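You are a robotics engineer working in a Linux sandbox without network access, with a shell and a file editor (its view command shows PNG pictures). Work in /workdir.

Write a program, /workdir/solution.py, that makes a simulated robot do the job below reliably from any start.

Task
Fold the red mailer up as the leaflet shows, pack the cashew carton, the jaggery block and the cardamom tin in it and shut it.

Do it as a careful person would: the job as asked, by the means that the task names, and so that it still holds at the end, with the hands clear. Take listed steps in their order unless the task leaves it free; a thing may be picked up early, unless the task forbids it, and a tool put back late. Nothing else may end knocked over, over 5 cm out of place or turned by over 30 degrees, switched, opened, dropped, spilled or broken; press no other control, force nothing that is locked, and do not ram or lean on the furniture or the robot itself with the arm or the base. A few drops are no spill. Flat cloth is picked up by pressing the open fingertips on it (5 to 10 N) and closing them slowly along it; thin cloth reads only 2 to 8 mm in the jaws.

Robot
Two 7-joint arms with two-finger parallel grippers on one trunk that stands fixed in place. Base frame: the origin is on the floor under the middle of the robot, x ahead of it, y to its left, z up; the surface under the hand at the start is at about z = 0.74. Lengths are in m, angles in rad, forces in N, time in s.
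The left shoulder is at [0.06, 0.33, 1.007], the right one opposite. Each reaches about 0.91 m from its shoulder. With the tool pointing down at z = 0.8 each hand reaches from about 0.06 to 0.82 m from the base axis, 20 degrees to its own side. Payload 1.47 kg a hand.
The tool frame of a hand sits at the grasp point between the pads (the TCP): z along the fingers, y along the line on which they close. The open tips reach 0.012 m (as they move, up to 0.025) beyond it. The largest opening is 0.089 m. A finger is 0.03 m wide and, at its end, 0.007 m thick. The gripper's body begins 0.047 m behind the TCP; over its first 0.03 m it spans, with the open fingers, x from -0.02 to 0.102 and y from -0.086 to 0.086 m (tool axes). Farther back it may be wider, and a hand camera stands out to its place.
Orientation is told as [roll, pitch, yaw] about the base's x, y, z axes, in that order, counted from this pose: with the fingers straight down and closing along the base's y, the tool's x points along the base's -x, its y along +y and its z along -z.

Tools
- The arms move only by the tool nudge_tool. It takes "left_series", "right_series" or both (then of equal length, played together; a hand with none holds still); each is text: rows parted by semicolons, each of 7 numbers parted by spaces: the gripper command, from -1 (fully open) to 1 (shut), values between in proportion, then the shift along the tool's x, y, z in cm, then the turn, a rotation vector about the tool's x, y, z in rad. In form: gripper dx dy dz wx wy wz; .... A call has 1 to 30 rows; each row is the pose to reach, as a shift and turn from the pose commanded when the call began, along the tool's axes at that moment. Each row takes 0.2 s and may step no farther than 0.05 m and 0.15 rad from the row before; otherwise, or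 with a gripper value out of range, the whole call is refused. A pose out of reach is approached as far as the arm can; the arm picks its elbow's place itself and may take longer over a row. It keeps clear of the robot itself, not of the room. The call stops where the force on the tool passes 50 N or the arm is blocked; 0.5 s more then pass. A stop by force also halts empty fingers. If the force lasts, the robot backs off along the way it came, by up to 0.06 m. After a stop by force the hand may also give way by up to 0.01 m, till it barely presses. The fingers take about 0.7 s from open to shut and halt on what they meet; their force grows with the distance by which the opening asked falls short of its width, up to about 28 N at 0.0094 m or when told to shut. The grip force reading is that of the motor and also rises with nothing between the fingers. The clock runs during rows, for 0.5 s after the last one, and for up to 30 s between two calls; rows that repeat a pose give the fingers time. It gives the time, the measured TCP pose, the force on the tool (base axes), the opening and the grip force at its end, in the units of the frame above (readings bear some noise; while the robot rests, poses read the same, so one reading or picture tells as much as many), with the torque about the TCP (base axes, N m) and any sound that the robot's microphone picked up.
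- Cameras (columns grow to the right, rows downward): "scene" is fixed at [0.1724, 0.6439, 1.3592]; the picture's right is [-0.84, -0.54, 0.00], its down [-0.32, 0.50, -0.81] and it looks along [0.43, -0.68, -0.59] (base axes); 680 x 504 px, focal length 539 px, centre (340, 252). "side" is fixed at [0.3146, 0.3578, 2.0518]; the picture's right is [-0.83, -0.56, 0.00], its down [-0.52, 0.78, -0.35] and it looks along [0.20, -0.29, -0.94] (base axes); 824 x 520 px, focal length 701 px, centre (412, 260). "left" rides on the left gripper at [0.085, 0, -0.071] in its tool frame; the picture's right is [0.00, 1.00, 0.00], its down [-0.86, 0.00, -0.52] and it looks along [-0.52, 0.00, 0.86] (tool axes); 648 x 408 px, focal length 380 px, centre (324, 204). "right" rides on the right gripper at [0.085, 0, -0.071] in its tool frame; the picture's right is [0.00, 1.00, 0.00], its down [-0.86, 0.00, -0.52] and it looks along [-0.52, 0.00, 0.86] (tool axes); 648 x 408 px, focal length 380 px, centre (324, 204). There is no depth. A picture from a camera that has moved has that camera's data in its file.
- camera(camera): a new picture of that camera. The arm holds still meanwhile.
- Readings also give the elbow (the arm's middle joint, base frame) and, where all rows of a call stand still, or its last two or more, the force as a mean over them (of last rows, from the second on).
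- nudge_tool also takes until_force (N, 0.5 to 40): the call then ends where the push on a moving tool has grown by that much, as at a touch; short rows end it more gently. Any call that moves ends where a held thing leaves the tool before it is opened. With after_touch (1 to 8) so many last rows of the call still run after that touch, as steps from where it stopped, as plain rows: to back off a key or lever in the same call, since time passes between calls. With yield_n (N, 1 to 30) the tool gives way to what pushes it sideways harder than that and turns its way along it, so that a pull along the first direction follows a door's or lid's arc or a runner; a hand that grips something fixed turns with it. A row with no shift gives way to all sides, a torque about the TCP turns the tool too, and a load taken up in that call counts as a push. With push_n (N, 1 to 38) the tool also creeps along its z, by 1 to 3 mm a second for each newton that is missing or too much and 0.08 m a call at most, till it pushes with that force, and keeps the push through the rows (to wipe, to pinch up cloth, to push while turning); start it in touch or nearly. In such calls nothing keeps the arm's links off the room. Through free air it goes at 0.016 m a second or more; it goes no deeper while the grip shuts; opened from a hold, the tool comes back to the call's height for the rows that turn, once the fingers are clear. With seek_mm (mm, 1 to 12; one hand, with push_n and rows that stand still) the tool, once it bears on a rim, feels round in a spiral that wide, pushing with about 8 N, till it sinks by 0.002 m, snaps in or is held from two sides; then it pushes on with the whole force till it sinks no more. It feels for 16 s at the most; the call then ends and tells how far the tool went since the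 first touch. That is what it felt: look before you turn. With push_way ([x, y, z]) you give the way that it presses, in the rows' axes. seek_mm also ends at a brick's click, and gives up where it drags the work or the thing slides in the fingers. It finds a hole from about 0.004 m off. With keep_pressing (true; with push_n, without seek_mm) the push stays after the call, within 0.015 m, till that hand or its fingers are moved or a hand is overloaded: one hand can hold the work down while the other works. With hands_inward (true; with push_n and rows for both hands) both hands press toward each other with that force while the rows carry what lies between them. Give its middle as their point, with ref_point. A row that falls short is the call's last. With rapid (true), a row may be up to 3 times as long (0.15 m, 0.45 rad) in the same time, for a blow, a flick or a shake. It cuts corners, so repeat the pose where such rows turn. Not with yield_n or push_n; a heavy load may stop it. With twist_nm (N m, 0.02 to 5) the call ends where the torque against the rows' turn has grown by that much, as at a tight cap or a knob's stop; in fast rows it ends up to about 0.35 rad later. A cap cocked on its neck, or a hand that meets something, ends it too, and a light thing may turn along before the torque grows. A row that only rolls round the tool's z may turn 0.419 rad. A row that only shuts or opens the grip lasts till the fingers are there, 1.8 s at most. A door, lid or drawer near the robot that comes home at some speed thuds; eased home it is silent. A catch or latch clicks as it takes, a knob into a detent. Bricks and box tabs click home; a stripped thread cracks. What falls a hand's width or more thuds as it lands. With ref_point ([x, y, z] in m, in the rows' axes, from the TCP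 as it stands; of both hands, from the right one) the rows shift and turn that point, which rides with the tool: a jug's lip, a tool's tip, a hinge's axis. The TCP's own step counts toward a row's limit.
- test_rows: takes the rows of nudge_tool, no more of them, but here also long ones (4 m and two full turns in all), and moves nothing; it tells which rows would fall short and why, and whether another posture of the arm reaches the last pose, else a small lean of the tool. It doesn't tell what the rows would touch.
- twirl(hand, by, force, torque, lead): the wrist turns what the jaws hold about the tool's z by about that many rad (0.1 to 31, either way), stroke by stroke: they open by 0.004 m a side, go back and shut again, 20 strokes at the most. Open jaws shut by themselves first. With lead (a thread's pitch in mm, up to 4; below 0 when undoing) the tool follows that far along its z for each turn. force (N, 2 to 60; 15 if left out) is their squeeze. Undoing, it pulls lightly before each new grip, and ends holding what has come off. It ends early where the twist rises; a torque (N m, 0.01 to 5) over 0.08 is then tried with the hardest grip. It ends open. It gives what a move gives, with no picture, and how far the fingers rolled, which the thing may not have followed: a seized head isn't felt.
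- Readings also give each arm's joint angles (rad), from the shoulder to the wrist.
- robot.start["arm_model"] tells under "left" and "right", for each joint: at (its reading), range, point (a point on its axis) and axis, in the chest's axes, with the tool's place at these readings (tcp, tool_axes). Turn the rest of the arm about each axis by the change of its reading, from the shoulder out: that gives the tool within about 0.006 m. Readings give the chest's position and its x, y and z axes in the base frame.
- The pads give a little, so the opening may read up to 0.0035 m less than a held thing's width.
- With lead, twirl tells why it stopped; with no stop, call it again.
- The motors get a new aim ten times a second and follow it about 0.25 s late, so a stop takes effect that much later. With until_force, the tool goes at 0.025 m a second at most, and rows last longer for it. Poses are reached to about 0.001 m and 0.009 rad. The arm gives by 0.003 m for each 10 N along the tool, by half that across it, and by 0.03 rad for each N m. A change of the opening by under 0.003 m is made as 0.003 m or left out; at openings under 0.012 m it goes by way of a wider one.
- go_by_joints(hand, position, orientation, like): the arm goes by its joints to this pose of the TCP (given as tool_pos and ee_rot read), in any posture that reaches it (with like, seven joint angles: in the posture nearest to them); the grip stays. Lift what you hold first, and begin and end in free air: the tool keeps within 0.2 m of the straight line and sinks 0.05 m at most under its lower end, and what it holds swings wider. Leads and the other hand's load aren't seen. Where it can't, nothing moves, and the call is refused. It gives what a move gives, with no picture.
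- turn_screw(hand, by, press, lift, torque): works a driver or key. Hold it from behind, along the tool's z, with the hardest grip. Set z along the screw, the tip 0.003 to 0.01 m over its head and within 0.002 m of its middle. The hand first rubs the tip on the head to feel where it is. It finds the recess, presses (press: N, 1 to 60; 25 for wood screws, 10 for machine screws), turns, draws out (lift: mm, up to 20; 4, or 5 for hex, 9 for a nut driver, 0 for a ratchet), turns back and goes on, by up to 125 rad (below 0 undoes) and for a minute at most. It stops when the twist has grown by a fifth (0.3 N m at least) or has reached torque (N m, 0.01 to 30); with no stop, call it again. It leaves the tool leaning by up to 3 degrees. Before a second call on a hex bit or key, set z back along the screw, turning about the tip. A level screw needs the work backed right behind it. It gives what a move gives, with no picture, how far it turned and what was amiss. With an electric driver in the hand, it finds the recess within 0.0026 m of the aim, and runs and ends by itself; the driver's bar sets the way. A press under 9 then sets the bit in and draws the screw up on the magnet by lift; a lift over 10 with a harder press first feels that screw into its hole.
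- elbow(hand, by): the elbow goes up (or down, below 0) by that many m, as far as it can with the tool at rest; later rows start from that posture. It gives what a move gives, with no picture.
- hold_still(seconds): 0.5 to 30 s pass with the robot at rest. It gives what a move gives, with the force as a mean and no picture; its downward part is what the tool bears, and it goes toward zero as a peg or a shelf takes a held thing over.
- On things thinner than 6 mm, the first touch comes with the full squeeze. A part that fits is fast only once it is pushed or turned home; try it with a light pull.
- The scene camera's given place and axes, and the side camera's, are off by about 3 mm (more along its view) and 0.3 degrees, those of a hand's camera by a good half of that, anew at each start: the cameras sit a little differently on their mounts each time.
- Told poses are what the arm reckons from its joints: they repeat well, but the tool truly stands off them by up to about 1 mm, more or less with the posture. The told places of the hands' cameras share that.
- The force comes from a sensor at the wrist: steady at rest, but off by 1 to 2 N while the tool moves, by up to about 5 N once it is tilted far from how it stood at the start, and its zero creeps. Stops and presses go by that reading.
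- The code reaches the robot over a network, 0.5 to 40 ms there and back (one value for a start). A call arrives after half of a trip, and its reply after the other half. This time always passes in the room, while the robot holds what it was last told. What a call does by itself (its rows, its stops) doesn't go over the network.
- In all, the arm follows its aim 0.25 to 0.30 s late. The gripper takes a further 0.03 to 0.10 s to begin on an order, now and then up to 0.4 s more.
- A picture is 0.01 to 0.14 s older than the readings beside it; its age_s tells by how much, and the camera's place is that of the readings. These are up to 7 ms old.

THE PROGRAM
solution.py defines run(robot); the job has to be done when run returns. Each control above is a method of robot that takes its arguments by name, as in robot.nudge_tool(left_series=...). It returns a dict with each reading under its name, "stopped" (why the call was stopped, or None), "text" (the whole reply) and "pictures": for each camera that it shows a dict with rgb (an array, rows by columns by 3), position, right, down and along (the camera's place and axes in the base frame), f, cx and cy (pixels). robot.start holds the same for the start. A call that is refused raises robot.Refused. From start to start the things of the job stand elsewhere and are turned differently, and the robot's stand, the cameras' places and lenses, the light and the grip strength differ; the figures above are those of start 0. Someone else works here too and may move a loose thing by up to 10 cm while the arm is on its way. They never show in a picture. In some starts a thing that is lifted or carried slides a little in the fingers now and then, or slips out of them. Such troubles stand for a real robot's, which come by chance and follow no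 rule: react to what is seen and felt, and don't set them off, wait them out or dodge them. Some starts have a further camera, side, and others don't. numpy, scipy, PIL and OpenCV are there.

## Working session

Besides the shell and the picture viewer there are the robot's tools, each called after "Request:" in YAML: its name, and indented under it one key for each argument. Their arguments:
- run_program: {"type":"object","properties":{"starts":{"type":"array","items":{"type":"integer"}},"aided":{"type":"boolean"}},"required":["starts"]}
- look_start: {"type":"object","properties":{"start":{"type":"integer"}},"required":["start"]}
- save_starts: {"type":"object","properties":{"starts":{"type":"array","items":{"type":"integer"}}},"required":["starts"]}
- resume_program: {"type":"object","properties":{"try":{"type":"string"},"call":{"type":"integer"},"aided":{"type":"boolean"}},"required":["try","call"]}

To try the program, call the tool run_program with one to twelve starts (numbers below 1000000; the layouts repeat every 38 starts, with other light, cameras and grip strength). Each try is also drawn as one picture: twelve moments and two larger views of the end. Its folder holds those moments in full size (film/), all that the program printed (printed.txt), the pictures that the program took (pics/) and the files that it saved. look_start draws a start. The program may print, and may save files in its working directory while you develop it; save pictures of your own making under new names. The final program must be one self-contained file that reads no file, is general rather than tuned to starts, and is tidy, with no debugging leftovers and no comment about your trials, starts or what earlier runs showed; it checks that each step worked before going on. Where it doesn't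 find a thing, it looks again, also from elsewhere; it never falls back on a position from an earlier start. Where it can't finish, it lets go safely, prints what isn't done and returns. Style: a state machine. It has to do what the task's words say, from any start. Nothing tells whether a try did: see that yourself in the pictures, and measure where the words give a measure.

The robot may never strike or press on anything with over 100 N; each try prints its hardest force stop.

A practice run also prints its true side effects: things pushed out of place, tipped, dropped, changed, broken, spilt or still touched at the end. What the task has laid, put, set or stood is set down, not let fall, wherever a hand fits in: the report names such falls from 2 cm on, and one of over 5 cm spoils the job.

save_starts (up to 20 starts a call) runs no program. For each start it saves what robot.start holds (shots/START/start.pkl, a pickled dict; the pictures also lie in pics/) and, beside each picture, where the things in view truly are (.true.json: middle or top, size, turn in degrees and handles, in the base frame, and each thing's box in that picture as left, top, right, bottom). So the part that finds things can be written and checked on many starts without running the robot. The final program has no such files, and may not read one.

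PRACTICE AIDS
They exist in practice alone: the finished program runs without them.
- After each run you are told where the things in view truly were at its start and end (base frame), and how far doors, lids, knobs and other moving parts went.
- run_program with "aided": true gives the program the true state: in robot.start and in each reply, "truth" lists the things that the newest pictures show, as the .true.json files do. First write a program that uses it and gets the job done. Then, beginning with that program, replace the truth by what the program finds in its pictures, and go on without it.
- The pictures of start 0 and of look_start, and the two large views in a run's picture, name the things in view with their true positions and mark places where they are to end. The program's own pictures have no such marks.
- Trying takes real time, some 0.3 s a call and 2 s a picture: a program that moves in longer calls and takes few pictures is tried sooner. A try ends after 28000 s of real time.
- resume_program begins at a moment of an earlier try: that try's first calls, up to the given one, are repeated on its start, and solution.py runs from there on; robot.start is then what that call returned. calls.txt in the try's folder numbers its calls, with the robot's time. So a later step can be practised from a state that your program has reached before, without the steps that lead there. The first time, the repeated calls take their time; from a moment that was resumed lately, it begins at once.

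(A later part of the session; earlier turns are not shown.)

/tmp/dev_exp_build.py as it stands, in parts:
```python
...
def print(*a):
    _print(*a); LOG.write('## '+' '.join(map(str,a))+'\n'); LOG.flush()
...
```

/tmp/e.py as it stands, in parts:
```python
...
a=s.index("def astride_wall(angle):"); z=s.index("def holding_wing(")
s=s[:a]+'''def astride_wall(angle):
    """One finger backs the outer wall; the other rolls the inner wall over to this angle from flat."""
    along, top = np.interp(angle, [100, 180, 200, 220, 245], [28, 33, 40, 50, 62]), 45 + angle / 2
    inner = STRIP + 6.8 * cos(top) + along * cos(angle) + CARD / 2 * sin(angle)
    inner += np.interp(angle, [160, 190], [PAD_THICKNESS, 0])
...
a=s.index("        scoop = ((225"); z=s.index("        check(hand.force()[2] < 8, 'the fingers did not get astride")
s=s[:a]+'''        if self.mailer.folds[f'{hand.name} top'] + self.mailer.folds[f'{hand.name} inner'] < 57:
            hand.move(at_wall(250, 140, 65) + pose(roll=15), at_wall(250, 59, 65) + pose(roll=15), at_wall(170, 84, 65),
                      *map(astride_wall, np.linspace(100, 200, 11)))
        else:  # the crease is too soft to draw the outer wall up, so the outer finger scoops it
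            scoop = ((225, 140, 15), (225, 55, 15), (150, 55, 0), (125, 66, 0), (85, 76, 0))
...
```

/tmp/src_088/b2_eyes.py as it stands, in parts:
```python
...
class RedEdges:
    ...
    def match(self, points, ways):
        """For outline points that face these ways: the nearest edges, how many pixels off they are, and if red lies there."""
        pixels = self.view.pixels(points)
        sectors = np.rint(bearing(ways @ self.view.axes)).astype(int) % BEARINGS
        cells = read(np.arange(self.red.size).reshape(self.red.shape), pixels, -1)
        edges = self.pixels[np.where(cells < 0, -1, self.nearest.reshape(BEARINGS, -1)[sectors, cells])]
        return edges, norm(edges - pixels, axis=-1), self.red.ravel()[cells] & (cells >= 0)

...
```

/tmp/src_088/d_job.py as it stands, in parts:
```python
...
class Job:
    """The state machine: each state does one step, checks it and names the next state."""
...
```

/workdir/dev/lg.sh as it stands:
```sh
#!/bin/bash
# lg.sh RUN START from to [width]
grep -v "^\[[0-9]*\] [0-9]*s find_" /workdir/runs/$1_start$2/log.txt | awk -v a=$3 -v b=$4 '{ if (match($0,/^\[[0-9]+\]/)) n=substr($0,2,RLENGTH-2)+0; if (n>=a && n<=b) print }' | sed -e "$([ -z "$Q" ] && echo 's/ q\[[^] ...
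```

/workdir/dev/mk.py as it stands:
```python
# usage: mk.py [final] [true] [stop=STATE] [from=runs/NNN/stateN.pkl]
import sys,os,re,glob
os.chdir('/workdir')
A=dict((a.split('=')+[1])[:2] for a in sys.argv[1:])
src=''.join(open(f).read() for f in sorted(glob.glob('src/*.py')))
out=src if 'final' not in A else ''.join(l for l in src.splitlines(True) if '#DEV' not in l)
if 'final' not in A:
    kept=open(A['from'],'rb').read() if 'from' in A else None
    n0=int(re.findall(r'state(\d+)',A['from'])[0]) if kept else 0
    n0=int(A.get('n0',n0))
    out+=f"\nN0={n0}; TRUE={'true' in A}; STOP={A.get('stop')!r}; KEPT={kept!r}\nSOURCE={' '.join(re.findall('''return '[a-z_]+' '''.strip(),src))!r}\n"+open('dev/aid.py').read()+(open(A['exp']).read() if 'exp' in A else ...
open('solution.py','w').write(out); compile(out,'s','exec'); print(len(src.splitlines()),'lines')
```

Request:
resume_program:
  try: "088_start45186"
  call: 359
  aided: true

```text
start 45186: the program ran to its end; ended at 776 s after 41 calls; force stops 0; side effects: none; picture: runs/089_start45186/film.png
truly, at the start (base frame, m): red mailer middle [0.604, 0.241, 0.741], turned -49.0 degrees; cashew carton middle [0.692, -0.076, 0.758], turned 73.0 degrees; red mailer inside top [0.607, 0.244, 0.743], turned -49.0 degrees; jaggery block middle [0.784, -0.099, 0.758], turned 80.0 degrees; cardamom tin middle [0.6, -0.052, 0.758], turned 76.0 degrees; red mailer left front ear middle [0.459, 0.269, 0.741], turned to -0.0 degrees (shut 90.0, open 0.0); red mailer front wall middle [0.534, 0.18, 0.741], turned to 0.0 degrees (shut 90.0, open 0.0); goods board middle [0.692, -0.076, 0.744], turned 76.0 degrees; red mailer right front ear middle [0.611, 0.093, 0.741], turned to -0.0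 degrees (shut 90.0, open 0.0); red mailer left outer wall middle [0.521, 0.337, 0.741], turned to -0.0 degrees (shut 90.0, open 0.0); red mailer left wall top middle [0.496, 0.366, 0.741], turned to 0.0 degrees (shut 90.0, open 0.0); red mailer left inner wall middle [0.472, 0.394, 0.741], turned to 0.0 degrees (shut 90.0, open 0.0); red mailer left back ear middle [0.597, 0.389, 0.741], turned to 0.0 degrees (shut 90.0, open 0.0); red mailer right wall top middle [0.712, 0.116, 0.741], turned to 0.0 degrees (shut 90.0, open 0.0); red mailer right outer wall middle [0.687, 0.144, 0.741], turned to -0.0 degrees (shut 90.0, open 0.0); red mailer right inner wall middle [0.736, 0.088, 0.741], turned to 0.0 degrees (shut 90.0, open 0.0)
truly, at the end (base frame, m): red mailer middle [0.566, 0.253, 0.741], turned -85.0 degrees; cashew carton middle [0.572, 0.287, 0.753], turned 6.0 degrees; red mailer inside top [0.57, 0.253, 0.743], turned -85.0 degrees; jaggery block middle [0.596, 0.219, 0.753], turned 93.0 degrees; cardamom tin middle [0.547, 0.215, 0.753], turned 75.0 degrees; red mailer right wall top middle [0.573, 0.163, 0.81], turned to 85.6 degrees (shut 90.0, open 0.0); red mailer left wall top middle [0.558, 0.342, 0.81], turned to 90.1 degrees (shut 90.0, open 0.0); red mailer right lid wing middle [0.573, 0.171, 0.782], turned to 89.1 degrees (shut 90.0, open 0.0); red mailer left lid wing middle [0.56, 0.335, 0.782], turned to 89.1 degrees (shut 90.0, open 0.0); red mailer right outer wall middle [0.573, 0.159, 0.776], turned to 89.6 degrees (shut 90.0, open 0.0); red mailer left outer wall middle [0.558, 0.346, 0.776], turned to 89.6 degrees (shut 90.0, open 0.0); red mailer right inner wall middle [0.572, 0.166, 0.777], turned to 93.8 degrees (shut 90.0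, open 0.0); red mailer left inner wall middle [0.559, 0.339, 0.776], turned to 89.3 degrees (shut 90.0, open 0.0); red mailer right front ear middle [0.54, 0.16, 0.774], turned to 89.5 degrees (shut 90.0, open 0.0); red mailer left front ear middle [0.526, 0.34, 0.774], turned to 89.5 degrees (shut 90.0, open 0.0); red mailer right back ear middle [0.605, 0.165, 0.774], turned to 89.5 degrees (shut 90.0, open 0.0)
truly, parts that move: red mailer left front ear turns from 90 (shut) to 0 (open) degrees: -0 at the start, -1.7 to 152.6 on the way, 89.5 at the end; red mailer front wall turns from 90 (shut) to 0 (open) degrees: 0 at the start, 0 to 135.2 on the way, 89.5 at the end; red mailer right front ear turns from 90 (shut) to 0 (open) degrees: -0 at the start, -1.7 to 151.7 on the way, 89.5 at the end; red mailer left outer wall turns from 90 (shut) to 0 (open) degrees: -0 at the start, -0 to 90.5 on the way, 89.6 at the end; red mailer left wall top turns from 90 (shut) to 0 (open) degrees: 0 at the start, -2.8 to 91.2 on the way, 90.1 at the end; red mailer left inner wall turns from 90 (shut) to 0 (open) degrees: 0 at the start, 0 to 140.5 on the way, 89.3 at the end; red mailer left back ear turns from 90 (shut) to 0 (open) degrees: 0 at the start, -7.1 to 148.6 on the way, 89.5 at the end; red mailer right wall top turns from 90 (shut) to 0 (open) degrees: 0 at the start, -2.7 to 90 on the way, 85.6 at the end
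The mailer is folded, packed and shut.
end F=89 B=91 L=92 K=88 lfe=90 lbe=90 lO=90 lT=90 lI=89 lW=89 rW=89 rT=86 rO=90 rfe=90 rbe=90 rI=94
```

```bash
cd /workdir && Q=1 dev/lg.sh 089 45186 359 400 330 | grep -v "views" | head -24; python3 -c "
import pickle;a=pickle.load(open('dev/am.pkl','rb'));print(str(a['left'])[:1200])"
```

```text
[360] 696s _from_truth left m[-251 563 4] cas[-34 10 13]2 jag[36 30 13]-2 car[35 -19 13]-19 F=91 B=91 L=32 lfe=90 lbe=90 lO=90 lT=90 lI=89 lW=96 rW=87
[361] 696s _from_truth right m[-251 563 4]
[362] 696s _from_truth scene m[-251 563 4]
## >> crease_tuck [362] 696s
[363] 698s park<crease_tuck r[226.2 -39.5 149.2][180 0 -5] F[-0.7 -0.5 0.] w0.0 q[0.6 0.4 0. 1.7 -0.1 1. 0.6]
[364] 698s park<crease_tuck r[225.3 -39.8 149.2][180 0 0] F[-0.6 -0.6 -0.1] w0.0 q[0.6 0.5 0. 1.6 -0. 1.1 0.6]
[365] 703s crease_tuck<_from_truth r[123. -31.4 198.7][235 90 0] F[0.9 -0.5 -0.6] w50.4 q[0. 0.7 0.5 1.8 1.6 1.2 0.] rT=86 rO=90
[366] 706s crease_tuck<_from_truth r[53.8 -30.9 198.9][235 90 0] F[2.3 1.4 1.6] w3.2 q[0.1 0.8 0.5 1.7 1.7 1. 0.]
[367] 711s leave_wing<crease_tuck l[188.6 -29.1 167.5][180 0 -4] F[-0.6 0.4 -0.4] w0.0 q[1.4 -0.6 -1.5 2.1 -0.7 1.1 0.3] m[-1 -2 0] lW=87 rfe=90 rbe=90 rI=94
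[368] 712s park<back_up_mailer l[224.9 -40.7 150.5][180 0 -5] F[-0.4 0.2 -0.6] w0.0 q[1.3 -0.6 -1.5 2.2 -0.7 1. 0.3] m[-1 -2 0]
[369] 714s rearrange<untwist l[51.6 -179.8 269.5][176 0 0] F[-0.5 0.6 -0.2] w0.0 q[0.1 -0.5 0. 2.3 0. 1.3 0.1] m[-1 -2 0]
[370] 717s park<back_up_mailer l[224.1 -40.3 151.1][180 0 0] F[-0.4 0.4 -0.4] w0.0 q[-0. 0.1 -0.3 2.1 0. 0.9 -0.3] m[-1 -2 0]
[371] 720s back_up_mailer<crease_tuck l[-1.7 99.2 46.6][180 42 20] F[-0.9 0.2 -0.8] w0.0 q[-0.2 1. 0.1 1. 0.6 1.5 -0.3] m[0 -2 0]
[372] 722s back_up_mailer<crease_tuck l[-1.2 73.8 46.5][180 42 20] F[-0.5 0.1 -0.8] w0.0 q[-0.2 0.9 0.1 1.2 0.6 1.5 -0.3] m[0 -2 0]
[373] 727s crease_tuck<_from_truth r[53.3 -54.8 100.2][120 90 1] F[1.4 -4.3 0.6] w3.2 q[0.2 0.9 0.4 1.7 1.8 1.1 -2.2] m[-1 1 0] jag[35 28 13]-2 car[35 -22 13]-19 L=53 K=95
[374] 731s wait<crease_tuck m[-1 1 0]
[375] 733s crease_tuck<_from_truth r[53.4 -55.2 154.6][174 90 0] F[0.1 -1. 1.2] w3.2 q[0.2 0.8 0.4 1.8 1.8 1.1 -1.2] m[-1 1 0] cas[-34 8 13]2 L=38 K=58
[376] 735s release<crease_tuck r[112.8 -55.3 154.3][174 90 0] F[0.4 -0. -0.6] w22.8 q[0.1 0.7 0.4 1.9 1.7 1.2 -1.2] m[-1 0 0]
[377] 737s crease_tuck<_from_truth r[112.2 -23.7 203.4][130 45 0] F[-0.2 0.4 -0.6] w55.2 q[0.4 0.5 0.2 1.7 0.9 0.8 -0.9] m[-1 0 0]
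  look377 s139 at[-251 565 4] d[0.5 1.9 0.1] F90 B90 L38 K51/58 e[1.2 2.3 0.1]
## >> tuck_in [380] 737s
[381] 742s back_up_mailer<tuck_in l[-0.5 75.3 45.4][180 42 20] F[-0.8 0. -0.5] w0.0 q[-0.2 0.9 0.1 1.2 0.6 1.5 -0.3] m[-1 -2 0]
[382] 744s tuck_in<_from_truth r[13.1 -21.1 206.3][90 25 0] F[-0.5 -0.3 0.] w55.2 q[0.7 0.8 0.1 1. 0.3 1.1 -1.] m[-1 -2 0] K=54
[383] 747s tuck_in<_from_truth r[13.4 -21.7 119.7][90 25 -12] F[-0.6 -1.8 1.4] w47.6 q[0.8 0.7 0.1 1.4 0.3 0.6 -1.] LEFTTOOL m[-1 1 0] L=49 K=106
{'at': [1.06517, -0.39933, -0.392, 2.10103, -0.15115, 1.41372, -2.41693], 'range': [[-3.05433, 3.05433], [-2.02458, 2.05949], [-3.05433, 3.05433], [-0.05236, 3.15905], [-3.05433, 3.05433], [-1.65806, 3.10669], [-3.05433, 3.05433]], 'point': [[0.06, 0.33, 0.0], [0.06, 0.33, 0.0], [0.0048, 0.4297, 0.2699], [0.044, 0.4003, 0.2888], [0.3139, 0.1767, 0.3111], [0.3139, 0.1767, 0.3111], [0.3708, 0.1263, 0.2141]], 'axis': [[0.0, 0.0, -1.0], [0.8749, 0.4844, 0.0], [0.1884, -0.3402, -0.9213], [0.638, 0.7555, -0.1485], [-0.7393, 0.655, 0.1559], [0.6632, 0.7485, 0.0001], [-0.0005, 0.0002, 1.0]], 'slides': [False, False, False, False, False, False, False], 'tcp': [0.3709, 0.1263, 0.0643], 'tool_axes': [[-1.0, 0.0003, -0.0005], [0.0003, 1.0, -0.0002], [0.0005, -0.0002, -1.0]]}
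```

```bash
cd /workdir && cat > /tmp/e5.py <<'EOF'

def _show(self,state):
    print(self.robot.start['text'])
    raise SystemExit('only a look at the reply')
Job.run=_show
EOF
python3 dev/mk.py n0=368 exp=/tmp/e5.py
```

```text
1578 lines
```

Request:
resume_program:
  try: "088_start45186"
  call: 368
  aided: true

```text
start 45186: the program crashed; ended at 719 s after 0 calls; force stops 0; side effects: parcel flap is still touched; picture: runs/090_start45186/film.png
truly, at the start (base frame, m): red mailer middle [0.604, 0.241, 0.741], turned -49.0 degrees; cashew carton middle [0.692, -0.076, 0.758], turned 73.0 degrees; red mailer inside top [0.607, 0.244, 0.743], turned -49.0 degrees; jaggery block middle [0.784, -0.099, 0.758], turned 80.0 degrees; cardamom tin middle [0.6, -0.052, 0.758], turned 76.0 degrees; red mailer left front ear middle [0.459, 0.269, 0.741], turned to -0.0 degrees (shut 90.0, open 0.0); red mailer front wall middle [0.534, 0.18, 0.741], turned to 0.0 degrees (shut 90.0, open 0.0); goods board middle [0.692, -0.076, 0.744], turned 76.0 degrees; red mailer right front ear middle [0.611, 0.093, 0.741], turned to -0.0 degrees (shut 90.0, open 0.0); red mailer left outer wall middle [0.521, 0.337, 0.741], turned to -0.0 degrees (shut 90.0, open 0.0); red mailer left wall top middle [0.496, 0.366, 0.741], turned to 0.0 degrees (shut 90.0, open 0.0); red mailer left inner wall middle [0.472, 0.394, 0.741], turned to 0.0 degrees (shut 90.0, open 0.0); red mailer left back ear middle [0.597, 0.389, 0.741], turned to 0.0 degrees (shut 90.0, open 0.0); red mailer right wall top middle [0.712, 0.116, 0.741], turned to 0.0 degrees (shut 90.0, open 0.0); red mailer right outer wall middle [0.687, 0.144, 0.741], turned to -0.0 degrees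 (shut 90.0, open 0.0); red mailer right inner wall middle [0.736, 0.088, 0.741], turned to 0.0 degrees (shut 90.0, open 0.0)
truly, at the end (base frame, m): red mailer middle [0.563, 0.252, 0.741], turned -86.0 degrees; cashew carton middle [0.57, 0.286, 0.753], turned 6.0 degrees; jaggery block middle [0.594, 0.218, 0.753], turned 92.0 degrees; cardamom tin middle [0.546, 0.215, 0.753], turned 75.0 degrees; red mailer back wall middle [0.621, 0.256, 0.776], turned to 91.1 degrees (shut 90.0, open 0.0); red mailer tuck flap middle [0.539, 0.25, 0.929], turned to 1.3 degrees (shut 90.0, open 0.0); red mailer lid middle [0.588, 0.254, 0.857], turned to 32.9 degrees (shut 90.0, open 0.0); red mailer right lid wing middle [0.573, 0.169, 0.843], turned to 87.2 degrees (shut 90.0, open 0.0); red mailer left lid wing middle [0.561, 0.335, 0.843], turned to 87.1 degrees (shut 90.0, open 0.0); red mailer left wall top middle [0.556, 0.342, 0.81], turned to 90.1 degrees (shut 90.0, open 0.0); red mailer left inner wall middle [0.556, 0.338, 0.776], turned to 89.3 degrees (shut 90.0, open 0.0); red mailer right wall top middle [0.57, 0.162, 0.81], turned to 85.7 degrees (shut 90.0, open 0.0); red mailer left outer wall middle [0.556, 0.345, 0.776], turned to 89.6 degrees (shut 90.0, open 0.0); red mailer right inner wall middle [0.569, 0.165, 0.777], turned to 93.7 degrees (shut 90.0, open 0.0); red mailer right outer wall middle [0.57, 0.158, 0.776], turned to 89.6 degrees (shut 90.0, open 0.0); red mailer front wall middle [0.504, 0.247, 0.775], turned to 90.6 degrees (shut 90.0, open 0.0)
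truly, parts that move: red mailer left front ear turns from 90 (shut) to 0 (open) degrees: -0 at the start, -0 to -0 on the way, -0 at the end; red mailer front wall turns from 90 (shut) to 0 (open) degrees: 0 at the start, 0 to 90.6 on the way, 90.6 at the end; red mailer right front ear turns from 90 (shut) to 0 (open) degrees: -0 at the start, -0 to -0 on the way, -0 at the end; red mailer left outer wall turns from 90 (shut) to 0 (open) degrees: -0 at the start, -0 to 89.6 on the way, 89.6 at the end; red mailer left wall top turns from 90 (shut) to 0 (open) degrees: 0 at the start, 0 to 90.1 on the way, 90.1 at the end; red mailer left inner wall turns from 90 (shut) to 0 (open) degrees: 0 at the start, 0 to 89.3 on the way, 89.3 at the end; red mailer left back ear turns from 90 (shut) to 0 (open) degrees: 0 at the start, 0 to 0 on the way, 0 at the end; red mailer right wall top turns from 90 (shut) to 0 (open) degrees: 0 at the start, 0 to 85.7 on the way, 85.7 at the end
time_s: 719.4
left_tool_pos: [0.6706, 0.2745, 0.8031]
left_ee_rot: [0.765, -0.317, 3.088]
left_wrist_force: [0.2, -0.8, -0.6]
left_torque: [0.01, 0.03, -0.04]
left_gripper_width: 0.0
left_grasp_force: 22.7
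left_joint angles: [-0.269, 1.059, 0.201, 1.035, 0.522, 1.51, -0.213]
left_elbow: [0.333, 0.3949, 1.105]
right_tool_pos: [0.5375, 0.1732, 0.9399]
right_ee_rot: [-1.578, -0.957, -3.058]
right_wrist_force: [-1.4, -1.3, 3.4]
right_torque: [0.21, 0.0, -0.09]
right_gripper_width: 0.0032
right_grasp_force: 25.2
right_joint angles: [0.129, 0.761, 0.501, 1.698, 1.689, 1.045, 0.024]
right_elbow: [0.29, -0.2749, 1.187]
left joints allow a turn about the tool's z of: [3.316, -3.316]
chest position: [-0.0002, 0.0, 1.0068]
chest axes: [[1.0, -0.0001, 0.0001], [0.0001, 1.0, 0.0], [-0.0001, 0.0, 1.0]]
only a look at the reply
```

```bash
cd /workdir && python3 dev/mk.py n0=0 && grep -h "back_up_mailer<crease_tuck l.* 42 20" runs/0[67]*/log.txt | grep -v "park<" | awk 'NR%2==1' | sed -E 's/.*(q\[[^]]*\]).*/\1/' | sort | uniq -c | sort -k5 | head -30; grep -h "out of reach" runs/0[5-8]*/log.txt | sed -E 's/F\[.*q\[/q[/' | cut -c1-330 | tail -8
```

```text
1578 lines
      1 q[-0.4 1.1 0.4 1. 0.3 1.5 -0.1]
      1 q[-0.1 1. 0.1 1.1 0.6 1.4 -0.2]
      3 q[-0.2 1. 0.1 1.1 0.6 1.5 -0.2]
      1 q[0.1 1. 0.1 1.1 0.7 1.3 -0.1]
      2 q[0. 1. 0.1 1.1 0.7 1.3 -0.1]
      1 q[0. 1. 0.1 1.1 0.7 1.4 -0.1]
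      1 q[0.1 1. -0.1 1.1 0.8 1.5 -0.2]
      1 q[0.2 1.1 -0.5 1.1 1.1 1.6 -0.3]
      1 q[0.3 1. -0.4 1.1 1.1 1.6 -0.3]
      1 q[2.6 -1.3 -2.1 1.2 -0.2 1.3 0.2]
      1 q[2.5 -1.3 -2.1 1.2 -0.3 1.3 0.2]
      1 q[-0.4 1. 0.4 1.2 0.4 1.4 -0.2]
      1 q[2.5 -1.2 -2.1 1.3 -0.2 1.2 0.2]
      1 q[-0.2 0.9 0.1 1.3 0.6 1.4 -0.3]
      2 q[0. 0.9 0.1 1.3 0.7 1.3 -0.2]
      2 q[0.1 0.9 0.1 1.3 0.7 1.3 -0.2]
      1 q[0.1 0.9 -0. 1.3 0.8 1.3 -0.2]
      1 q[0.1 0.9 0. 1.3 0.8 1.3 -0.2]
      1 q[0.1 0.9 0.1 1.3 0.8 1.3 -0.2]
      1 q[0.1 0.9 -0.1 1.3 0.8 1.4 -0.3]
      1 q[0.2 0.9 -0.2 1.3 0.9 1.4 -0.2]
      1 q[0.2 0.9 -0.2 1.3 1. 1.4 -0.2]
      2 q[0.3 0.9 -0.2 1.3 1. 1.4 -0.2]
      1 q[0.3 0.9 -0.3 1.3 1. 1.5 -0.3]
      1 q[0.3 0.9 -0.4 1.3 1.1 1.5 -0.3]
      1 q[0.3 1. -0.4 1.3 1.1 1.5 -0.3]
      1 q[0.3 1. -0.5 1.3 1.1 1.5 -0.4]
      1 q[2.4 -1.2 -2.1 1.4 -0.2 1.2 0.2]
      1 q[2.5 -1.2 -2.1 1.4 -0.2 1.2 0.3]
## pack: the cashew carton is out of reach
[294] 590s travel<pick r[290.4 108.7 107.7][166 -5 21] q[0.2 1.1 0.4 0.6 -0.4 1.8 0.1] !!right hand out of reach, approached as far as the arm can: row 9 (row 9: the arm is stretched; short by 0.004 m and 0.017 rad) m[1 0 0]
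[311] 616s travel<locate r[357.5 39.5 135.9][0 -1 -7] q[-2.9 -0.1 3.1 2.1 -0. 0.7 -3.1] !!right hand out of reach, approached as far as the arm can: row 12 (row 12: joint 3, 7 at its end (1 is at the shoulder); short by 0.035 m and 0.017 rad) m[1 0 0]
[308] 589s travel<locate r[347.9 73.4 132.][1 -1 -7] q[-2.9 -0.3 3.1 2. 0. 0.8 -3.1] !!right hand out of reach, approached as far as the arm can: row 14 (row 14: joint 3, 7 at its end (1 is at the shoulder); short by 0.012 m and 0.017 rad) m[1 0 0]
[252] 523s park<pack l[170.6 -52. 171.6][0 0 -8] q[3.1 0.4 -3. 2.5 0. 0.8 -3.1] !!left hand out of reach, approached as far as the arm can: row 3 (row 3: joint 1, 3, 7 at its end (1 is at the shoulder); short by 0.027 m and 0.017 rad) m[0 0 0]
[258] 529s let_go l[178.2 -55.6 209.8][1 -1 -8] q[3.1 0.4 -3.1 2.5 0. 1. -3.1] !!left hand out of reach, approached as far as the arm can: row 1 (row 1: joint 1, 3, 7 at its end (1 is at the shoulder); short by 0.018 m and 0.017 rad) m[0 0 0]
[253] 524s park<pack l[155.1 -54.8 177.7][0 0 -8] q[3.1 0.4 -3. 2.5 0. 0.8 -3.1] !!left hand out of reach, approached as far as the arm can: row 2 (row 2: joint 1, 3, 7 at its end (1 is at the shoulder); short by 0.01 m and 0.017 rad) m[-1 0 0]
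[256] 527s let_go l[160.5 -59.4 215.6][1 -1 -8] q[3. 0.4 -3. 2.5 0. 1. -3.1] !!left hand out of reach, approached as far as the arm can: row 1 (row 1: joint 1, 3, 7 at its end (1 is at the shoulder); short by 0.025 m and 0.017 rad) m[-1 0 0]
```

Request:
run_program:
  starts: [45186,4,48267]
  aided: true

```text
start 45186: the program ran to its end; ended at 910 s after 456 calls; force stops 0; side effects: none; picture: runs/091_start45186/film.png
truly, at the start (base frame, m): red mailer middle [0.604, 0.241, 0.741], turned -49.0 degrees; cashew carton middle [0.692, -0.076, 0.758], turned 73.0 degrees; red mailer inside top [0.607, 0.244, 0.743], turned -49.0 degrees; jaggery block middle [0.784, -0.099, 0.758], turned 80.0 degrees; cardamom tin middle [0.6, -0.052, 0.758], turned 76.0 degrees; red mailer left front ear middle [0.459, 0.269, 0.741], turned to -0.0 degrees (shut 90.0, open 0.0); red mailer front wall middle [0.534, 0.18, 0.741], turned to 0.0 degrees (shut 90.0, open 0.0); goods board middle [0.692, -0.076, 0.744], turned 76.0 degrees; red mailer right front ear middle [0.611, 0.093, 0.741], turned to -0.0 degrees (shut 90.0, open 0.0); red mailer left outer wall middle [0.521, 0.337, 0.741], turned to -0.0 degrees (shut 90.0, open 0.0); red mailer left wall top middle [0.496, 0.366, 0.741], turned to 0.0 degrees (shut 90.0, open 0.0); red mailer left inner wall middle [0.472, 0.394, 0.741], turned to 0.0 degrees (shut 90.0, open 0.0); red mailer left back ear middle [0.597, 0.389, 0.741], turned to 0.0 degrees (shut 90.0, open 0.0); red mailer right wall top middle [0.712, 0.116, 0.741], turned to 0.0 degrees (shut 90.0, open 0.0); red mailer right outer wall middle [0.687, 0.144, 0.741], turned to -0.0 degrees (shut 90.0, open 0.0);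 red mailer right inner wall middle [0.736, 0.088, 0.741], turned to 0.0 degrees (shut 90.0, open 0.0)
truly, at the end (base frame, m): red mailer middle [0.565, 0.249, 0.741], turned -89.0 degrees; cashew carton middle [0.566, 0.28, 0.753], turned 4.0 degrees; red mailer inside top [0.569, 0.249, 0.743], turned -89.0 degrees; jaggery block middle [0.592, 0.214, 0.753], turned 90.0 degrees; cardamom tin middle [0.538, 0.212, 0.753], turned 66.0 degrees; red mailer left lid wing middle [0.584, 0.345, 0.859], turned to 56.4 degrees (shut 90.0, open 0.0); red mailer right lid wing middle [0.586, 0.158, 0.858], turned to 70.2 degrees (shut 90.0, open 0.0); red mailer left wall top middle [0.563, 0.339, 0.809], turned to 90.8 degrees (shut 90.0, open 0.0); red mailer right wall top middle [0.568, 0.158, 0.81], turned to 85.8 degrees (shut 90.0, open 0.0); red mailer left front ear middle [0.531, 0.338, 0.774], turned to 89.5 degrees (shut 90.0, open 0.0); red mailer left outer wall middle [0.563, 0.342, 0.776], turned to 89.6 degrees (shut 90.0, open 0.0); red mailer right front ear middle [0.535, 0.158, 0.774], turned to 89.5 degrees (shut 90.0, open 0.0); red mailer right outer wall middle [0.568, 0.155, 0.776], turned to 89.6 degrees (shut 90.0, open 0.0); red mailer left inner wall middle [0.563, 0.335, 0.776], turned to 88.6 degrees (shut 90.0, open 0.0); red mailer right inner wall middle [0.568, 0.162, 0.777], turned to 93.6 degrees (shut 90.0, open 0.0); red mailer tuck flap middle [0.581, 0.249, 0.948], turned to 1.2 degrees (shut 90.0, open 0.0)
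truly, parts that move: red mailer left front ear turns from 90 (shut) to 0 (open) degrees: -0 at the start, -3.6 to 152.2 on the way, 89.5 at the end; red mailer front wall turns from 90 (shut) to 0 (open) degrees: 0 at the start, 0 to 136.4 on the way, 90.5 at the end; red mailer right front ear turns from 90 (shut) to 0 (open) degrees: -0 at the start, -3.6 to 153.6 on the way, 89.5 at the end; red mailer left outer wall turns from 90 (shut) to 0 (open) degrees: -0 at the start, -0 to 90.4 on the way, 89.6 at the end; red mailer left wall top turns from 90 (shut) to 0 (open) degrees: 0 at the start, -2.8 to 92.8 on the way, 90.8 at the end; red mailer left inner wall turns from 90 (shut) to 0 (open) degrees: 0 at the start, 0 to 140.3 on the way, 88.6 at the end; red mailer left back ear turns from 90 (shut) to 0 (open) degrees: 0 at the start, -6.8 to 148.9 on the way, 89.5 at the end; red mailer right wall top turns from 90 (shut) to 0 (open) degrees: 0 at the start, -2.6 to 90.2 on the way, 85.8 at the end
crease_tuck: the left hand cannot get there
letting go: the left hand cannot get there
crease_tuck: the left hand cannot get there
letting go: the left hand cannot get there
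crease_tuck: the left hand cannot get there
letting go: the left hand cannot get there
Not done: the mailer is not shut
end F=90 B=91 lfe=90 lbe=90 lO=90 lT=91 lI=89 rfe=90 rO=90 rT=86 lW=56 L=15 rbe=90 K=1 rI=94 rW=70

start 4: the program ran to its end; ended at 815 s after 451 calls; force stops 0; side effects: none; picture: runs/091_start4/film.png
truly, at the start (base frame, m): red mailer middle [0.604, 0.241, 0.741], turned -49.0 degrees; cashew carton middle [0.692, -0.076, 0.758], turned 73.0 degrees; red mailer inside top [0.607, 0.243, 0.743], turned -49.0 degrees; jaggery block middle [0.784, -0.1, 0.758], turned 80.0 degrees; cardamom tin middle [0.6, -0.052, 0.758], turned 76.0 degrees; red mailer left front ear middle [0.459, 0.269, 0.741], turned to -0.0 degrees (shut 90.0, open 0.0); red mailer front wall middle [0.534, 0.18, 0.741], turned to 0.0 degrees (shut 90.0, open 0.0); red mailer left outer wall middle [0.521, 0.337, 0.741], turned to -0.0 degrees (shut 90.0, open 0.0); red mailer left wall top middle [0.496, 0.365, 0.741], turned to 0.0 degrees (shut 90.0, open 0.0); red mailer left inner wall middle [0.472, 0.393, 0.741], turned to 0.0 degrees (shut 90.0, open 0.0); goods board middle [0.692, -0.076, 0.744], turned 76.0 degrees; red mailer right front ear middle [0.611, 0.093, 0.741], turned to -0.0 degrees (shut 90.0, open 0.0); red mailer left back ear middle [0.597, 0.389, 0.741], turned to 0.0 degrees (shut 90.0, open 0.0); red mailer back wall middle [0.675, 0.302, 0.741], turned to -0.0 degrees (shut 90.0, open 0.0); red mailer right outer wall middle [0.687, 0.144, 0.741], turned to -0.0 degrees (shut 90.0, open 0.0); red mailer right wall top middle [0.712, 0.116, 0.741], turned to 0.0 degrees (shut 90.0, open 0.0)
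truly, at the end (base frame, m): red mailer middle [0.564, 0.242, 0.741], turned -86.0 degrees; red mailer left wall top middle [0.558, 0.332, 0.809], turned to 91.4 degrees (shut 90.0, open 0.0); red mailer right wall top middle [0.57, 0.152, 0.81], turned to 85.2 degrees (shut 90.0, open 0.0); red mailer left lid wing middle [0.56, 0.324, 0.782], turned to 89.1 degrees (shut 90.0, open 0.0); red mailer right lid wing middle [0.571, 0.16, 0.782], turned to 89.1 degrees (shut 90.0, open 0.0); red mailer left outer wall middle [0.558, 0.335, 0.776], turned to 89.6 degrees (shut 90.0, open 0.0); red mailer right outer wall middle [0.57, 0.149, 0.776], turned to 89.6 degrees (shut 90.0, open 0.0); red mailer right inner wall middle [0.57, 0.156, 0.777], turned to 94.2 degrees (shut 90.0, open 0.0); red mailer left inner wall middle [0.558, 0.328, 0.776], turned to 88.0 degrees (shut 90.0, open 0.0); red mailer lid middle [0.565, 0.242, 0.807], turned to 91.5 degrees (shut 90.0, open 0.0); red mailer tuck flap middle [0.508, 0.238, 0.774], turned to 88.1 degrees (shut 90.0, open 0.0); red mailer front wall middle [0.505, 0.238, 0.775], turned to 89.3 degrees (shut 90.0, open 0.0); red mailer back wall middle [0.622, 0.246, 0.776], turned to 90.8 degrees (shut 90.0, open 0.0); goods board middle [0.692, -0.076, 0.744], turned 76.0 degrees; blue napkin middle [0.793, 0.619, 0.754], its own corners [[0.814, 0.649, 0.741], [0.868, 0.597, 0.742], [0.84, 0.567, 0.749], [0.701, 0.701, 0.741]], 33% lying open
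truly, parts that move: red mailer left front ear turns from 90 (shut) to 0 (open) degrees: -0 at the start, -2.4 to 153 on the way, 89.5 at the end; red mailer front wall turns from 90 (shut) to 0 (open) degrees: 0 at the start, 0 to 135.6 on the way, 89.3 at the end; red mailer left outer wall turns from 90 (shut) to 0 (open) degrees: -0 at the start, -0 to 90.5 on the way, 89.6 at the end; red mailer left wall top turns from 90 (shut) to 0 (open) degrees: 0 at the start, -2.9 to 92.7 on the way, 91.4 at the end; red mailer left inner wall turns from 90 (shut) to 0 (open) degrees: 0 at the start, 0 to 140.3 on the way, 88 at the end; red mailer right front ear turns from 90 (shut) to 0 (open) degrees: -0 at the start, -2.4 to 153.4 on the way, 89.5 at the end; red mailer left back ear turns from 90 (shut) to 0 (open) degrees: 0 at the start, -0.2 to 149.1 on the way, 89.5 at the end; red mailer back wall turns from 90 (shut) to 0 (open) degrees: -0 at the start, -0 to 91.1 on the way, 90.8 at the end
pack: what the hand held slipped out
The mailer is folded, packed and shut.
end F=89 B=91 lfe=90 lbe=90 lO=90 lT=91 lI=88 rfe=90 rO=90 rT=85 lW=89 L=92 rbe=90 K=88 rI=94 rW=89

start 48267: the program ran to its end; ended at 741 s after 396 calls; force stops 0; side effects: none; picture: runs/091_start48267/film.png
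truly, at the start (base frame, m): red mailer middle [0.459, 0.155, 0.741], turned -101.0 degrees; cashew carton middle [0.502, -0.255, 0.758], turned 67.0 degrees; red mailer inside top [0.463, 0.154, 0.743], turned -101.0 degrees; jaggery block middle [0.591, -0.288, 0.758], turned 74.0 degrees; cardamom tin middle [0.413, -0.222, 0.758], turned 70.0 degrees; red mailer right outer wall middle [0.435, 0.03, 0.741], turned to -0.0 degrees (shut 90.0, open 0.0); red mailer back wall middle [0.551, 0.138, 0.741], turned to -0.0 degrees (shut 90.0, open 0.0); red mailer right back ear middle [0.527, 0.024, 0.741], turned to 0.0 degrees (shut 90.0, open 0.0); red mailer right wall top middle [0.428, -0.007, 0.741], turned to 0.0 degrees (shut 90.0, open 0.0); red mailer front wall middle [0.368, 0.173, 0.741], turned to 0.0 degrees (shut 90.0, open 0.0); red mailer right front ear middle [0.347, 0.058, 0.741], turned to -0.0 degrees (shut 90.0, open 0.0); red mailer right inner wall middle [0.421, -0.043, 0.741], turned to 0.0 degrees (shut 90.0, open 0.0); goods board middle [0.502, -0.255, 0.744], turned 70.0 degrees; red mailer left outer wall middle [0.483, 0.28, 0.741], turned to -0.0 degrees (shut 90.0, open 0.0); red mailer right lid wing middle [0.62, 0.015, 0.741], turned to 0.0 degrees (shut 90.0, open 0.0); red mailer lid middle [0.64, 0.12, 0.741], turned to -0.0 degrees (shut 90.0, open 0.0)
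truly, at the end (base frame, m): red mailer middle [0.565, 0.084, 0.741], turned -86.0 degrees; red mailer right wall top middle [0.572, -0.006, 0.81], turned to 85.6 degrees (shut 90.0, open 0.0); red mailer left wall top middle [0.559, 0.174, 0.81], turned to 89.5 degrees (shut 90.0, open 0.0); red mailer right lid wing middle [0.572, 0.002, 0.782], turned to 89.1 degrees (shut 90.0, open 0.0); red mailer left lid wing middle [0.561, 0.166, 0.782], turned to 89.1 degrees (shut 90.0, open 0.0); red mailer right outer wall middle [0.572, -0.009, 0.776], turned to 89.6 degrees (shut 90.0, open 0.0); red mailer left outer wall middle [0.559, 0.177, 0.776], turned to 89.6 degrees (shut 90.0, open 0.0); red mailer right inner wall middle [0.571, -0.002, 0.777], turned to 93.8 degrees (shut 90.0, open 0.0); red mailer left inner wall middle [0.56, 0.17, 0.776], turned to 89.9 degrees (shut 90.0, open 0.0); red mailer lid middle [0.566, 0.084, 0.807], turned to 91.5 degrees (shut 90.0, open 0.0); red mailer tuck flap middle [0.509, 0.08, 0.774], turned to 88.1 degrees (shut 90.0, open 0.0); red mailer front wall middle [0.506, 0.08, 0.775], turned to 89.5 degrees (shut 90.0, open 0.0); red mailer back wall middle [0.624, 0.088, 0.776], turned to 90.8 degrees (shut 90.0, open 0.0); goods board middle [0.502, -0.255, 0.744], turned 70.0 degrees; mailer leaflet middle [0.931, 0.09, 0.873], turned -91.0 degrees; blue napkin middle [0.692, 0.569, 0.754], its own corners [[0.714, 0.6, 0.741], [0.767, 0.548, 0.742], [0.74, 0.517, 0.749], [0.6, 0.652, 0.741]], 33% lying open
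truly, parts that move: red mailer right outer wall turns from 90 (shut) to 0 (open) degrees: -0 at the start, -0.2 to 90.4 on the way, 89.6 at the end; red mailer back wall turns from 90 (shut) to 0 (open) degrees: -0 at the start, -0 to 91.1 on the way, 90.8 at the end; red mailer right back ear turns from 90 (shut) to 0 (open) degrees: 0 at the start, -7.2 to 148.8 on the way, 89.5 at the end; red mailer right wall top turns from 90 (shut) to 0 (open) degrees: 0 at the start, -2.7 to 90.1 on the way, 85.6 at the end; red mailer front wall turns from 90 (shut) to 0 (open) degrees: 0 at the start, 0 to 138 on the way, 89.5 at the end; red mailer right front ear turns from 90 (shut) to 0 (open) degrees: -0 at the start, -6.4 to 154 on the way, 89.5 at the end; red mailer right inner wall turns from 90 (shut) to 0 (open) degrees: 0 at the start, 0 to 140.9 on the way, 93.8 at the end; red mailer left outer wall turns from 90 (shut) to 0 (open) degrees: -0 at the start, -0 to 90.5 on the way, 89.6 at the end
The mailer is folded, packed and shut.
end F=90 B=91 lfe=90 lbe=90 lO=90 lT=90 lI=90 rfe=90 rO=90 rI=94 rbe=90 rT=86 rW=89 L=92 lW=89 K=88
```

```bash
cd /workdir; for d in runs/091_start*; do echo "== $d"; grep "^## [a-z]" $d/log.txt | cut -c1-150; grep "leave_wing<crease\|untwist\|back_up_mailer<crease\|park<back_up" $d/log.txt | sed -E 's/F\[[^]]*\]//' | cut -c1-300; done
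```

```text
== runs/091_start4
## pack: what the hand held slipped out
## end F=89 B=91 lfe=90 lbe=90 lO=90 lT=91 lI=88 rfe=90 rO=90 rT=85 lW=89 L=92 rbe=90 K=88 rI=94 rW=89
[275] 536s rearrange<untwist l[58.8 -127.5 269.5][176 0 0]  w0.0 q[0.1 -0.5 0. 2.3 0. 1.3 0.1] m[-1 1 0]
[417] 748s leave_wing<crease_tuck l[190.3 -30.5 169.7][180 0 -5]  w0.0 q[0.3 0.6 -0.8 1.5 -2.7 -1.1 2.7] m[0 -2 0] lW=87
[418] 749s park<back_up_mailer l[224.8 -40.9 149.6][180 0 -5]  w0.0 q[0.2 0.6 -0.8 1.6 -2.6 -1.1 2.5] m[0 -2 0]
[419] 753s rearrange<untwist l[60.6 -180.8 269.3][176 0 0]  w0.0 q[0.1 -0.5 0. 2.3 0. 1.3 0.1] m[0 -2 0]
[420] 756s park<back_up_mailer l[224.2 -39.8 150.5][180 0 0]  w0.0 q[-0. 0.1 -0.3 2.1 0. 1. -0.2] m[0 -2 0]
[421] 760s back_up_mailer<crease_tuck l[-1.2 99.6 45.9][180 42 20]  w0.0 q[-0.3 1.1 0.3 1. 0.4 1.5 -0.2] m[0 -1 0]
[422] 762s back_up_mailer<crease_tuck l[-1.2 74. 46.4][180 42 20]  w0.0 q[-0.3 1. 0.3 1.3 0.4 1.4 -0.2] m[0 -1 0]
== runs/091_start45186
## crease_tuck: the left hand cannot get there
## letting go: the left hand cannot get there
## crease_tuck: the left hand cannot get there
## letting go: the left hand cannot get there
## crease_tuck: the left hand cannot get there
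## letting go: the left hand cannot get there
## end F=90 B=91 lfe=90 lbe=90 lO=90 lT=91 lI=89 rfe=90 rO=90 rT=86 lW=56 L=15 rbe=90 K=1 rI=94 rW=70
[255] 533s rearrange<untwist l[49.4 -127.5 270.5][176 0 0]  w0.0 q[0.1 -0.5 0. 2.3 0. 1.3 0.1] m[0 0 0]
[365] 712s leave_wing<crease_tuck l[190.6 -31.1 169.7][180 0 -5]  w0.0 q[-0.2 0.5 -0.1 1.5 -3.1 -1.1 2.9] m[-2 0 0] jag[36 30 14]-2 lW=87
[366] 713s park<back_up_mailer l[224.7 -40.6 149.5][180 0 -5]  w0.0 q[-0.1 0.5 -0.3 1.5 -3. -1.1 2.8] m[-2 0 0]
[367] 717s rearrange<untwist l[49.8 -183.1 270.][177 0 0]  w0.0 q[0.1 -0.5 0. 2.3 0. 1.3 0.1] m[-1 0 1]
[368] 720s park<back_up_mailer l[225.1 -40.2 151.1][180 0 0]  w0.0 q[-0. 0.1 -0.3 2.1 0. 1. -0.3] m[-1 0 0]
[369] 722s back_up_mailer<crease_tuck l[150.5 104.7 104.4][180 29 19]  w0.0 q[-0.3 1.2 -0. 0.5 0.4 1.9 -0.2] !!left hand out of reach, approached as far as the arm can: row 7 (row 7: the arm is stretched; short by 0.005 m and 0.035 rad) m[-1 0 0]
[400] 792s leave_wing<crease_tuck l[188.2 -29.4 169.9][180 0 -5]  w0.0 q[0.4 0.7 -1. 1.5 -2.5 -1.2 2.5] m[2 -1 -1] lW=87
[401] 793s park<back_up_mailer l[224.8 -39.4 149.7][180 0 -5]  w0.0 q[0.3 0.7 -1. 1.6 -2.5 -1.2 2.4] m[2 -1 0]
[402] 798s rearrange<untwist l[48.7 -182.6 270.][176 0 0]  w0.0 q[0.1 -0.5 -0. 2.3 -0. 1.3 0.1] m[2 -2 0]
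[403] 800s park<back_up_mailer l[225.9 -40.6 149.6][180 0 0]  w0.0 q[-0. 0.1 -0.3 2.1 0. 1. -0.3] m[2 -2 0]
[404] 802s back_up_mailer<crease_tuck l[151.2 104.4 100.8][180 29 19]  w0.0 q[-0.3 1.2 -0. 0.5 0.5 1.9 -0.2] !!left hand out of reach, approached as far as the arm can: row 7 (row 7: the arm is stretched; short by 0.005 m and 0.035 rad) m[2 -1 0] B=91
[435] 869s leave_wing<crease_tuck l[190.6 -30.4 169.6][180 0 -5]  w0.0 q[-2.6 -0.9 1.8 1.5 -2.2 -1.4 2.3] m[0 0 0] lW=87
[436] 870s park<back_up_mailer l[225.4 -39.9 149.9][180 0 -5]  w0.0 q[-2.7 -0.9 1.8 1.6 -2.2 -1.3 2.2] m[0 0 0]
[437] 875s rearrange<untwist l[48.2 -183.2 270.2][178 0 0]  w0.0 q[0.1 -0.5 0. 2.3 0. 1.3 0.1] m[-1 0 0]
[438] 878s park<back_up_mailer l[224.3 -40.3 149.7][180 0 0]  w0.0 q[-0. 0.1 -0.3 2.1 0. 1. -0.3] m[-1 -1 0] car[36 -28 13]-25
[439] 880s back_up_mailer<crease_tuck l[149.5 103.9 102.6][180 28 19]  w0.0 q[-0.3 1.3 -0. 0.4 0.4 1.9 -0.2] !!left hand out of reach, approached as far as the arm can: row 7 (row 7: the arm is stretched; short by 0.007 m and 0.035 rad) m[-1 -1 0]
== runs/091_start48267
## end F=90 B=91 lfe=90 lbe=90 lO=90 lT=90 lI=90 rfe=90 rO=90 rI=94 rbe=90 rT=86 rW=89 L=92 lW=89 K=88
[205] 430s rearrange<untwist r[410.4 -106.4 270.][181 0 0]  w0.0 q[0.1 -0.5 0. 2.3 0. 1.3 0.1] m[1 1 0]
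[363] 681s leave_wing<crease_tuck l[191.3 -30.4 169.1][180 0 -5]  w0.0 q[0.3 -0.1 -0.2 2.2 -0. 0.9 0.2] m[0 0 0] lW=87
[364] 682s park<back_up_mailer l[226. -39.5 149.2][180 0 -5]  w0.0 q[0.3 -0.1 -0.2 2.3 -0. 0.8 0.2] m[0 0 0]
[365] 683s park<back_up_mailer l[225.7 -39.7 149.4][180 0 0]  w0.0 q[0.3 -0. -0.2 2.2 0. 0.9 0.1] m[0 0 0]
[366] 686s back_up_mailer<crease_tuck l[0.8 100.1 44.8][180 42 20]  w0.0 q[0. 1. 0.1 1.1 0.7 1.3 -0.1] m[0 0 0] car[35 -21 13]-24
[367] 687s back_up_mailer<crease_tuck l[1.1 74.6 44.][180 42 20]  w0.0 q[0. 0.9 0.1 1.3 0.7 1.3 -0.2] m[0 0 0]
```

```bash
cd /workdir && grep -oh "[a-z_<]* [lr]\[.*out of reach.*" runs/*/log.txt | sed -E 's/ [lr]\[.*!!/ /; s/[0-9.]+/N/g; s/\) m\[.*//' | sort | uniq -c | sort -rn | cut -c1-230 | head -20
python3 - <<'EOF'
import glob,re,collections
# least elbow bend seen per place in the code
d=collections.defaultdict(list)
for f in glob.glob('/workdir/runs/0[6-9]*/log.txt'):
    for l in open(f):
        m=re.match(r'\[\d+\] \d+s (\S+)',l)
        for q in re.findall(r'q\[([^\]]*)\]',l): d[m[1]].append(float(q.split()[3]))
print(sorted((min(v),k) for k,v in d.items())[:16])
EOF
```

```text
      8 close_right_wall left hand out of reach, approached as far as the arm can: row N (row N: the arm would meet the other arm; short by N m and N rad
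      5 release<let_go right hand out of reach, approached as far as the arm can: row N (row N: the arm is stretched; short by N m and N rad
      4 take_stock right hand out of reach, approached as far as the arm can: row N (row N: the arm is stretched; short by N m and N rad
      4 roll_wall<close_right_wall right hand out of reach, approached as far as the arm can: row N (row N: the arm would meet the other arm; short by N m and N rad
      4 release<let_go right hand out of reach, approached as far as the arm can: row N (row N: the arm would meet the other arm; short by N m and N rad
      3 release<let_go right hand out of reach, approached as far as the arm can: row N (row N: joint N, N at its end (N is at the shoulder); short by N m and N rad
      3 release<let_go left hand out of reach, approached as far as the arm can: row N (row N: the arm is stretched; short by N m and N rad
      3 raise_strip<raise_right_wall right hand out of reach, approached as far as the arm can: row N (row N: joint N, N at its end (N is at the shoulder); short by N m and N rad
      3 back_up_mailer<crease_tuck left hand out of reach, approached as far as the arm can: row N (row N: the arm is stretched; short by N m and N rad
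      2 travel<locate right hand out of reach, approached as far as the arm can: row N (row N: joint N, N at its end (N is at the shoulder); short by N m and N rad
      2 park<pack left hand out of reach, approached as far as the arm can: row N (row N: joint N, N, N at its end (N is at the shoulder); short by N m and N rad
      2 let_go right hand out of reach, approached as far as the arm can: row N (row N: joint N at its end (N is at the shoulder); short by N m and N rad
      2 let_go left hand out of reach, approached as far as the arm can: row N (row N: joint N, N, N at its end (N is at the shoulder); short by N m and N rad
      2 hold_right_wall<raise_left_wall right hand out of reach, approached as far as the arm can: row N (row N: joint N at its end (N is at the shoulder); short by N m and N rad
      1 travel<pick right hand out of reach, approached as far as the arm can: row N (row N: the arm is stretched; short by N m and N rad
      1 release<let_go left hand out of reach, approached as far as the arm can: row N (row N: joint N, N at its end (N is at the shoulder); short by N m and N rad
      1 raise_front right hand out of reach, approached as far as the arm can: row N (row N: the arm is stretched; short by N m and N rad
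      1 let_go right hand out of reach, approached as far as the arm can: row N (row N: the arm is stretched; short by N m and N rad
      1 let_go left hand out of reach, approached as far as the arm can: row N (row N: joint N, N at its end (N is at the shoulder); short by N m and N rad
      1 carry<square_up left hand out of reach, approached as far as the arm can: row N (row N: joint N, N at its end (N is at the shoulder); short by N m and N rad
[(0.4, 'back_up_mailer<crease_tuck'), (0.4, 'release<let_go'), (0.7, 'fold_wings'), (0.8, 'raise_back'), (0.8, 'raise_front'), (0.9, '_exp'), (0.9, 'crease<raise_front'), (0.9, 'hold_down<_exp'), (0.9, 'hold_down<raise_front'), (0.9, 'let_go'), (0.9, 'push<_exp'), (0.9, 'push<brace'), (0.9, 'push<hold_down'), (0.9, 'put_in<pack'), (0.9, 'set_down<put_in'), (0.9, 'stroke<raise_back')]
```

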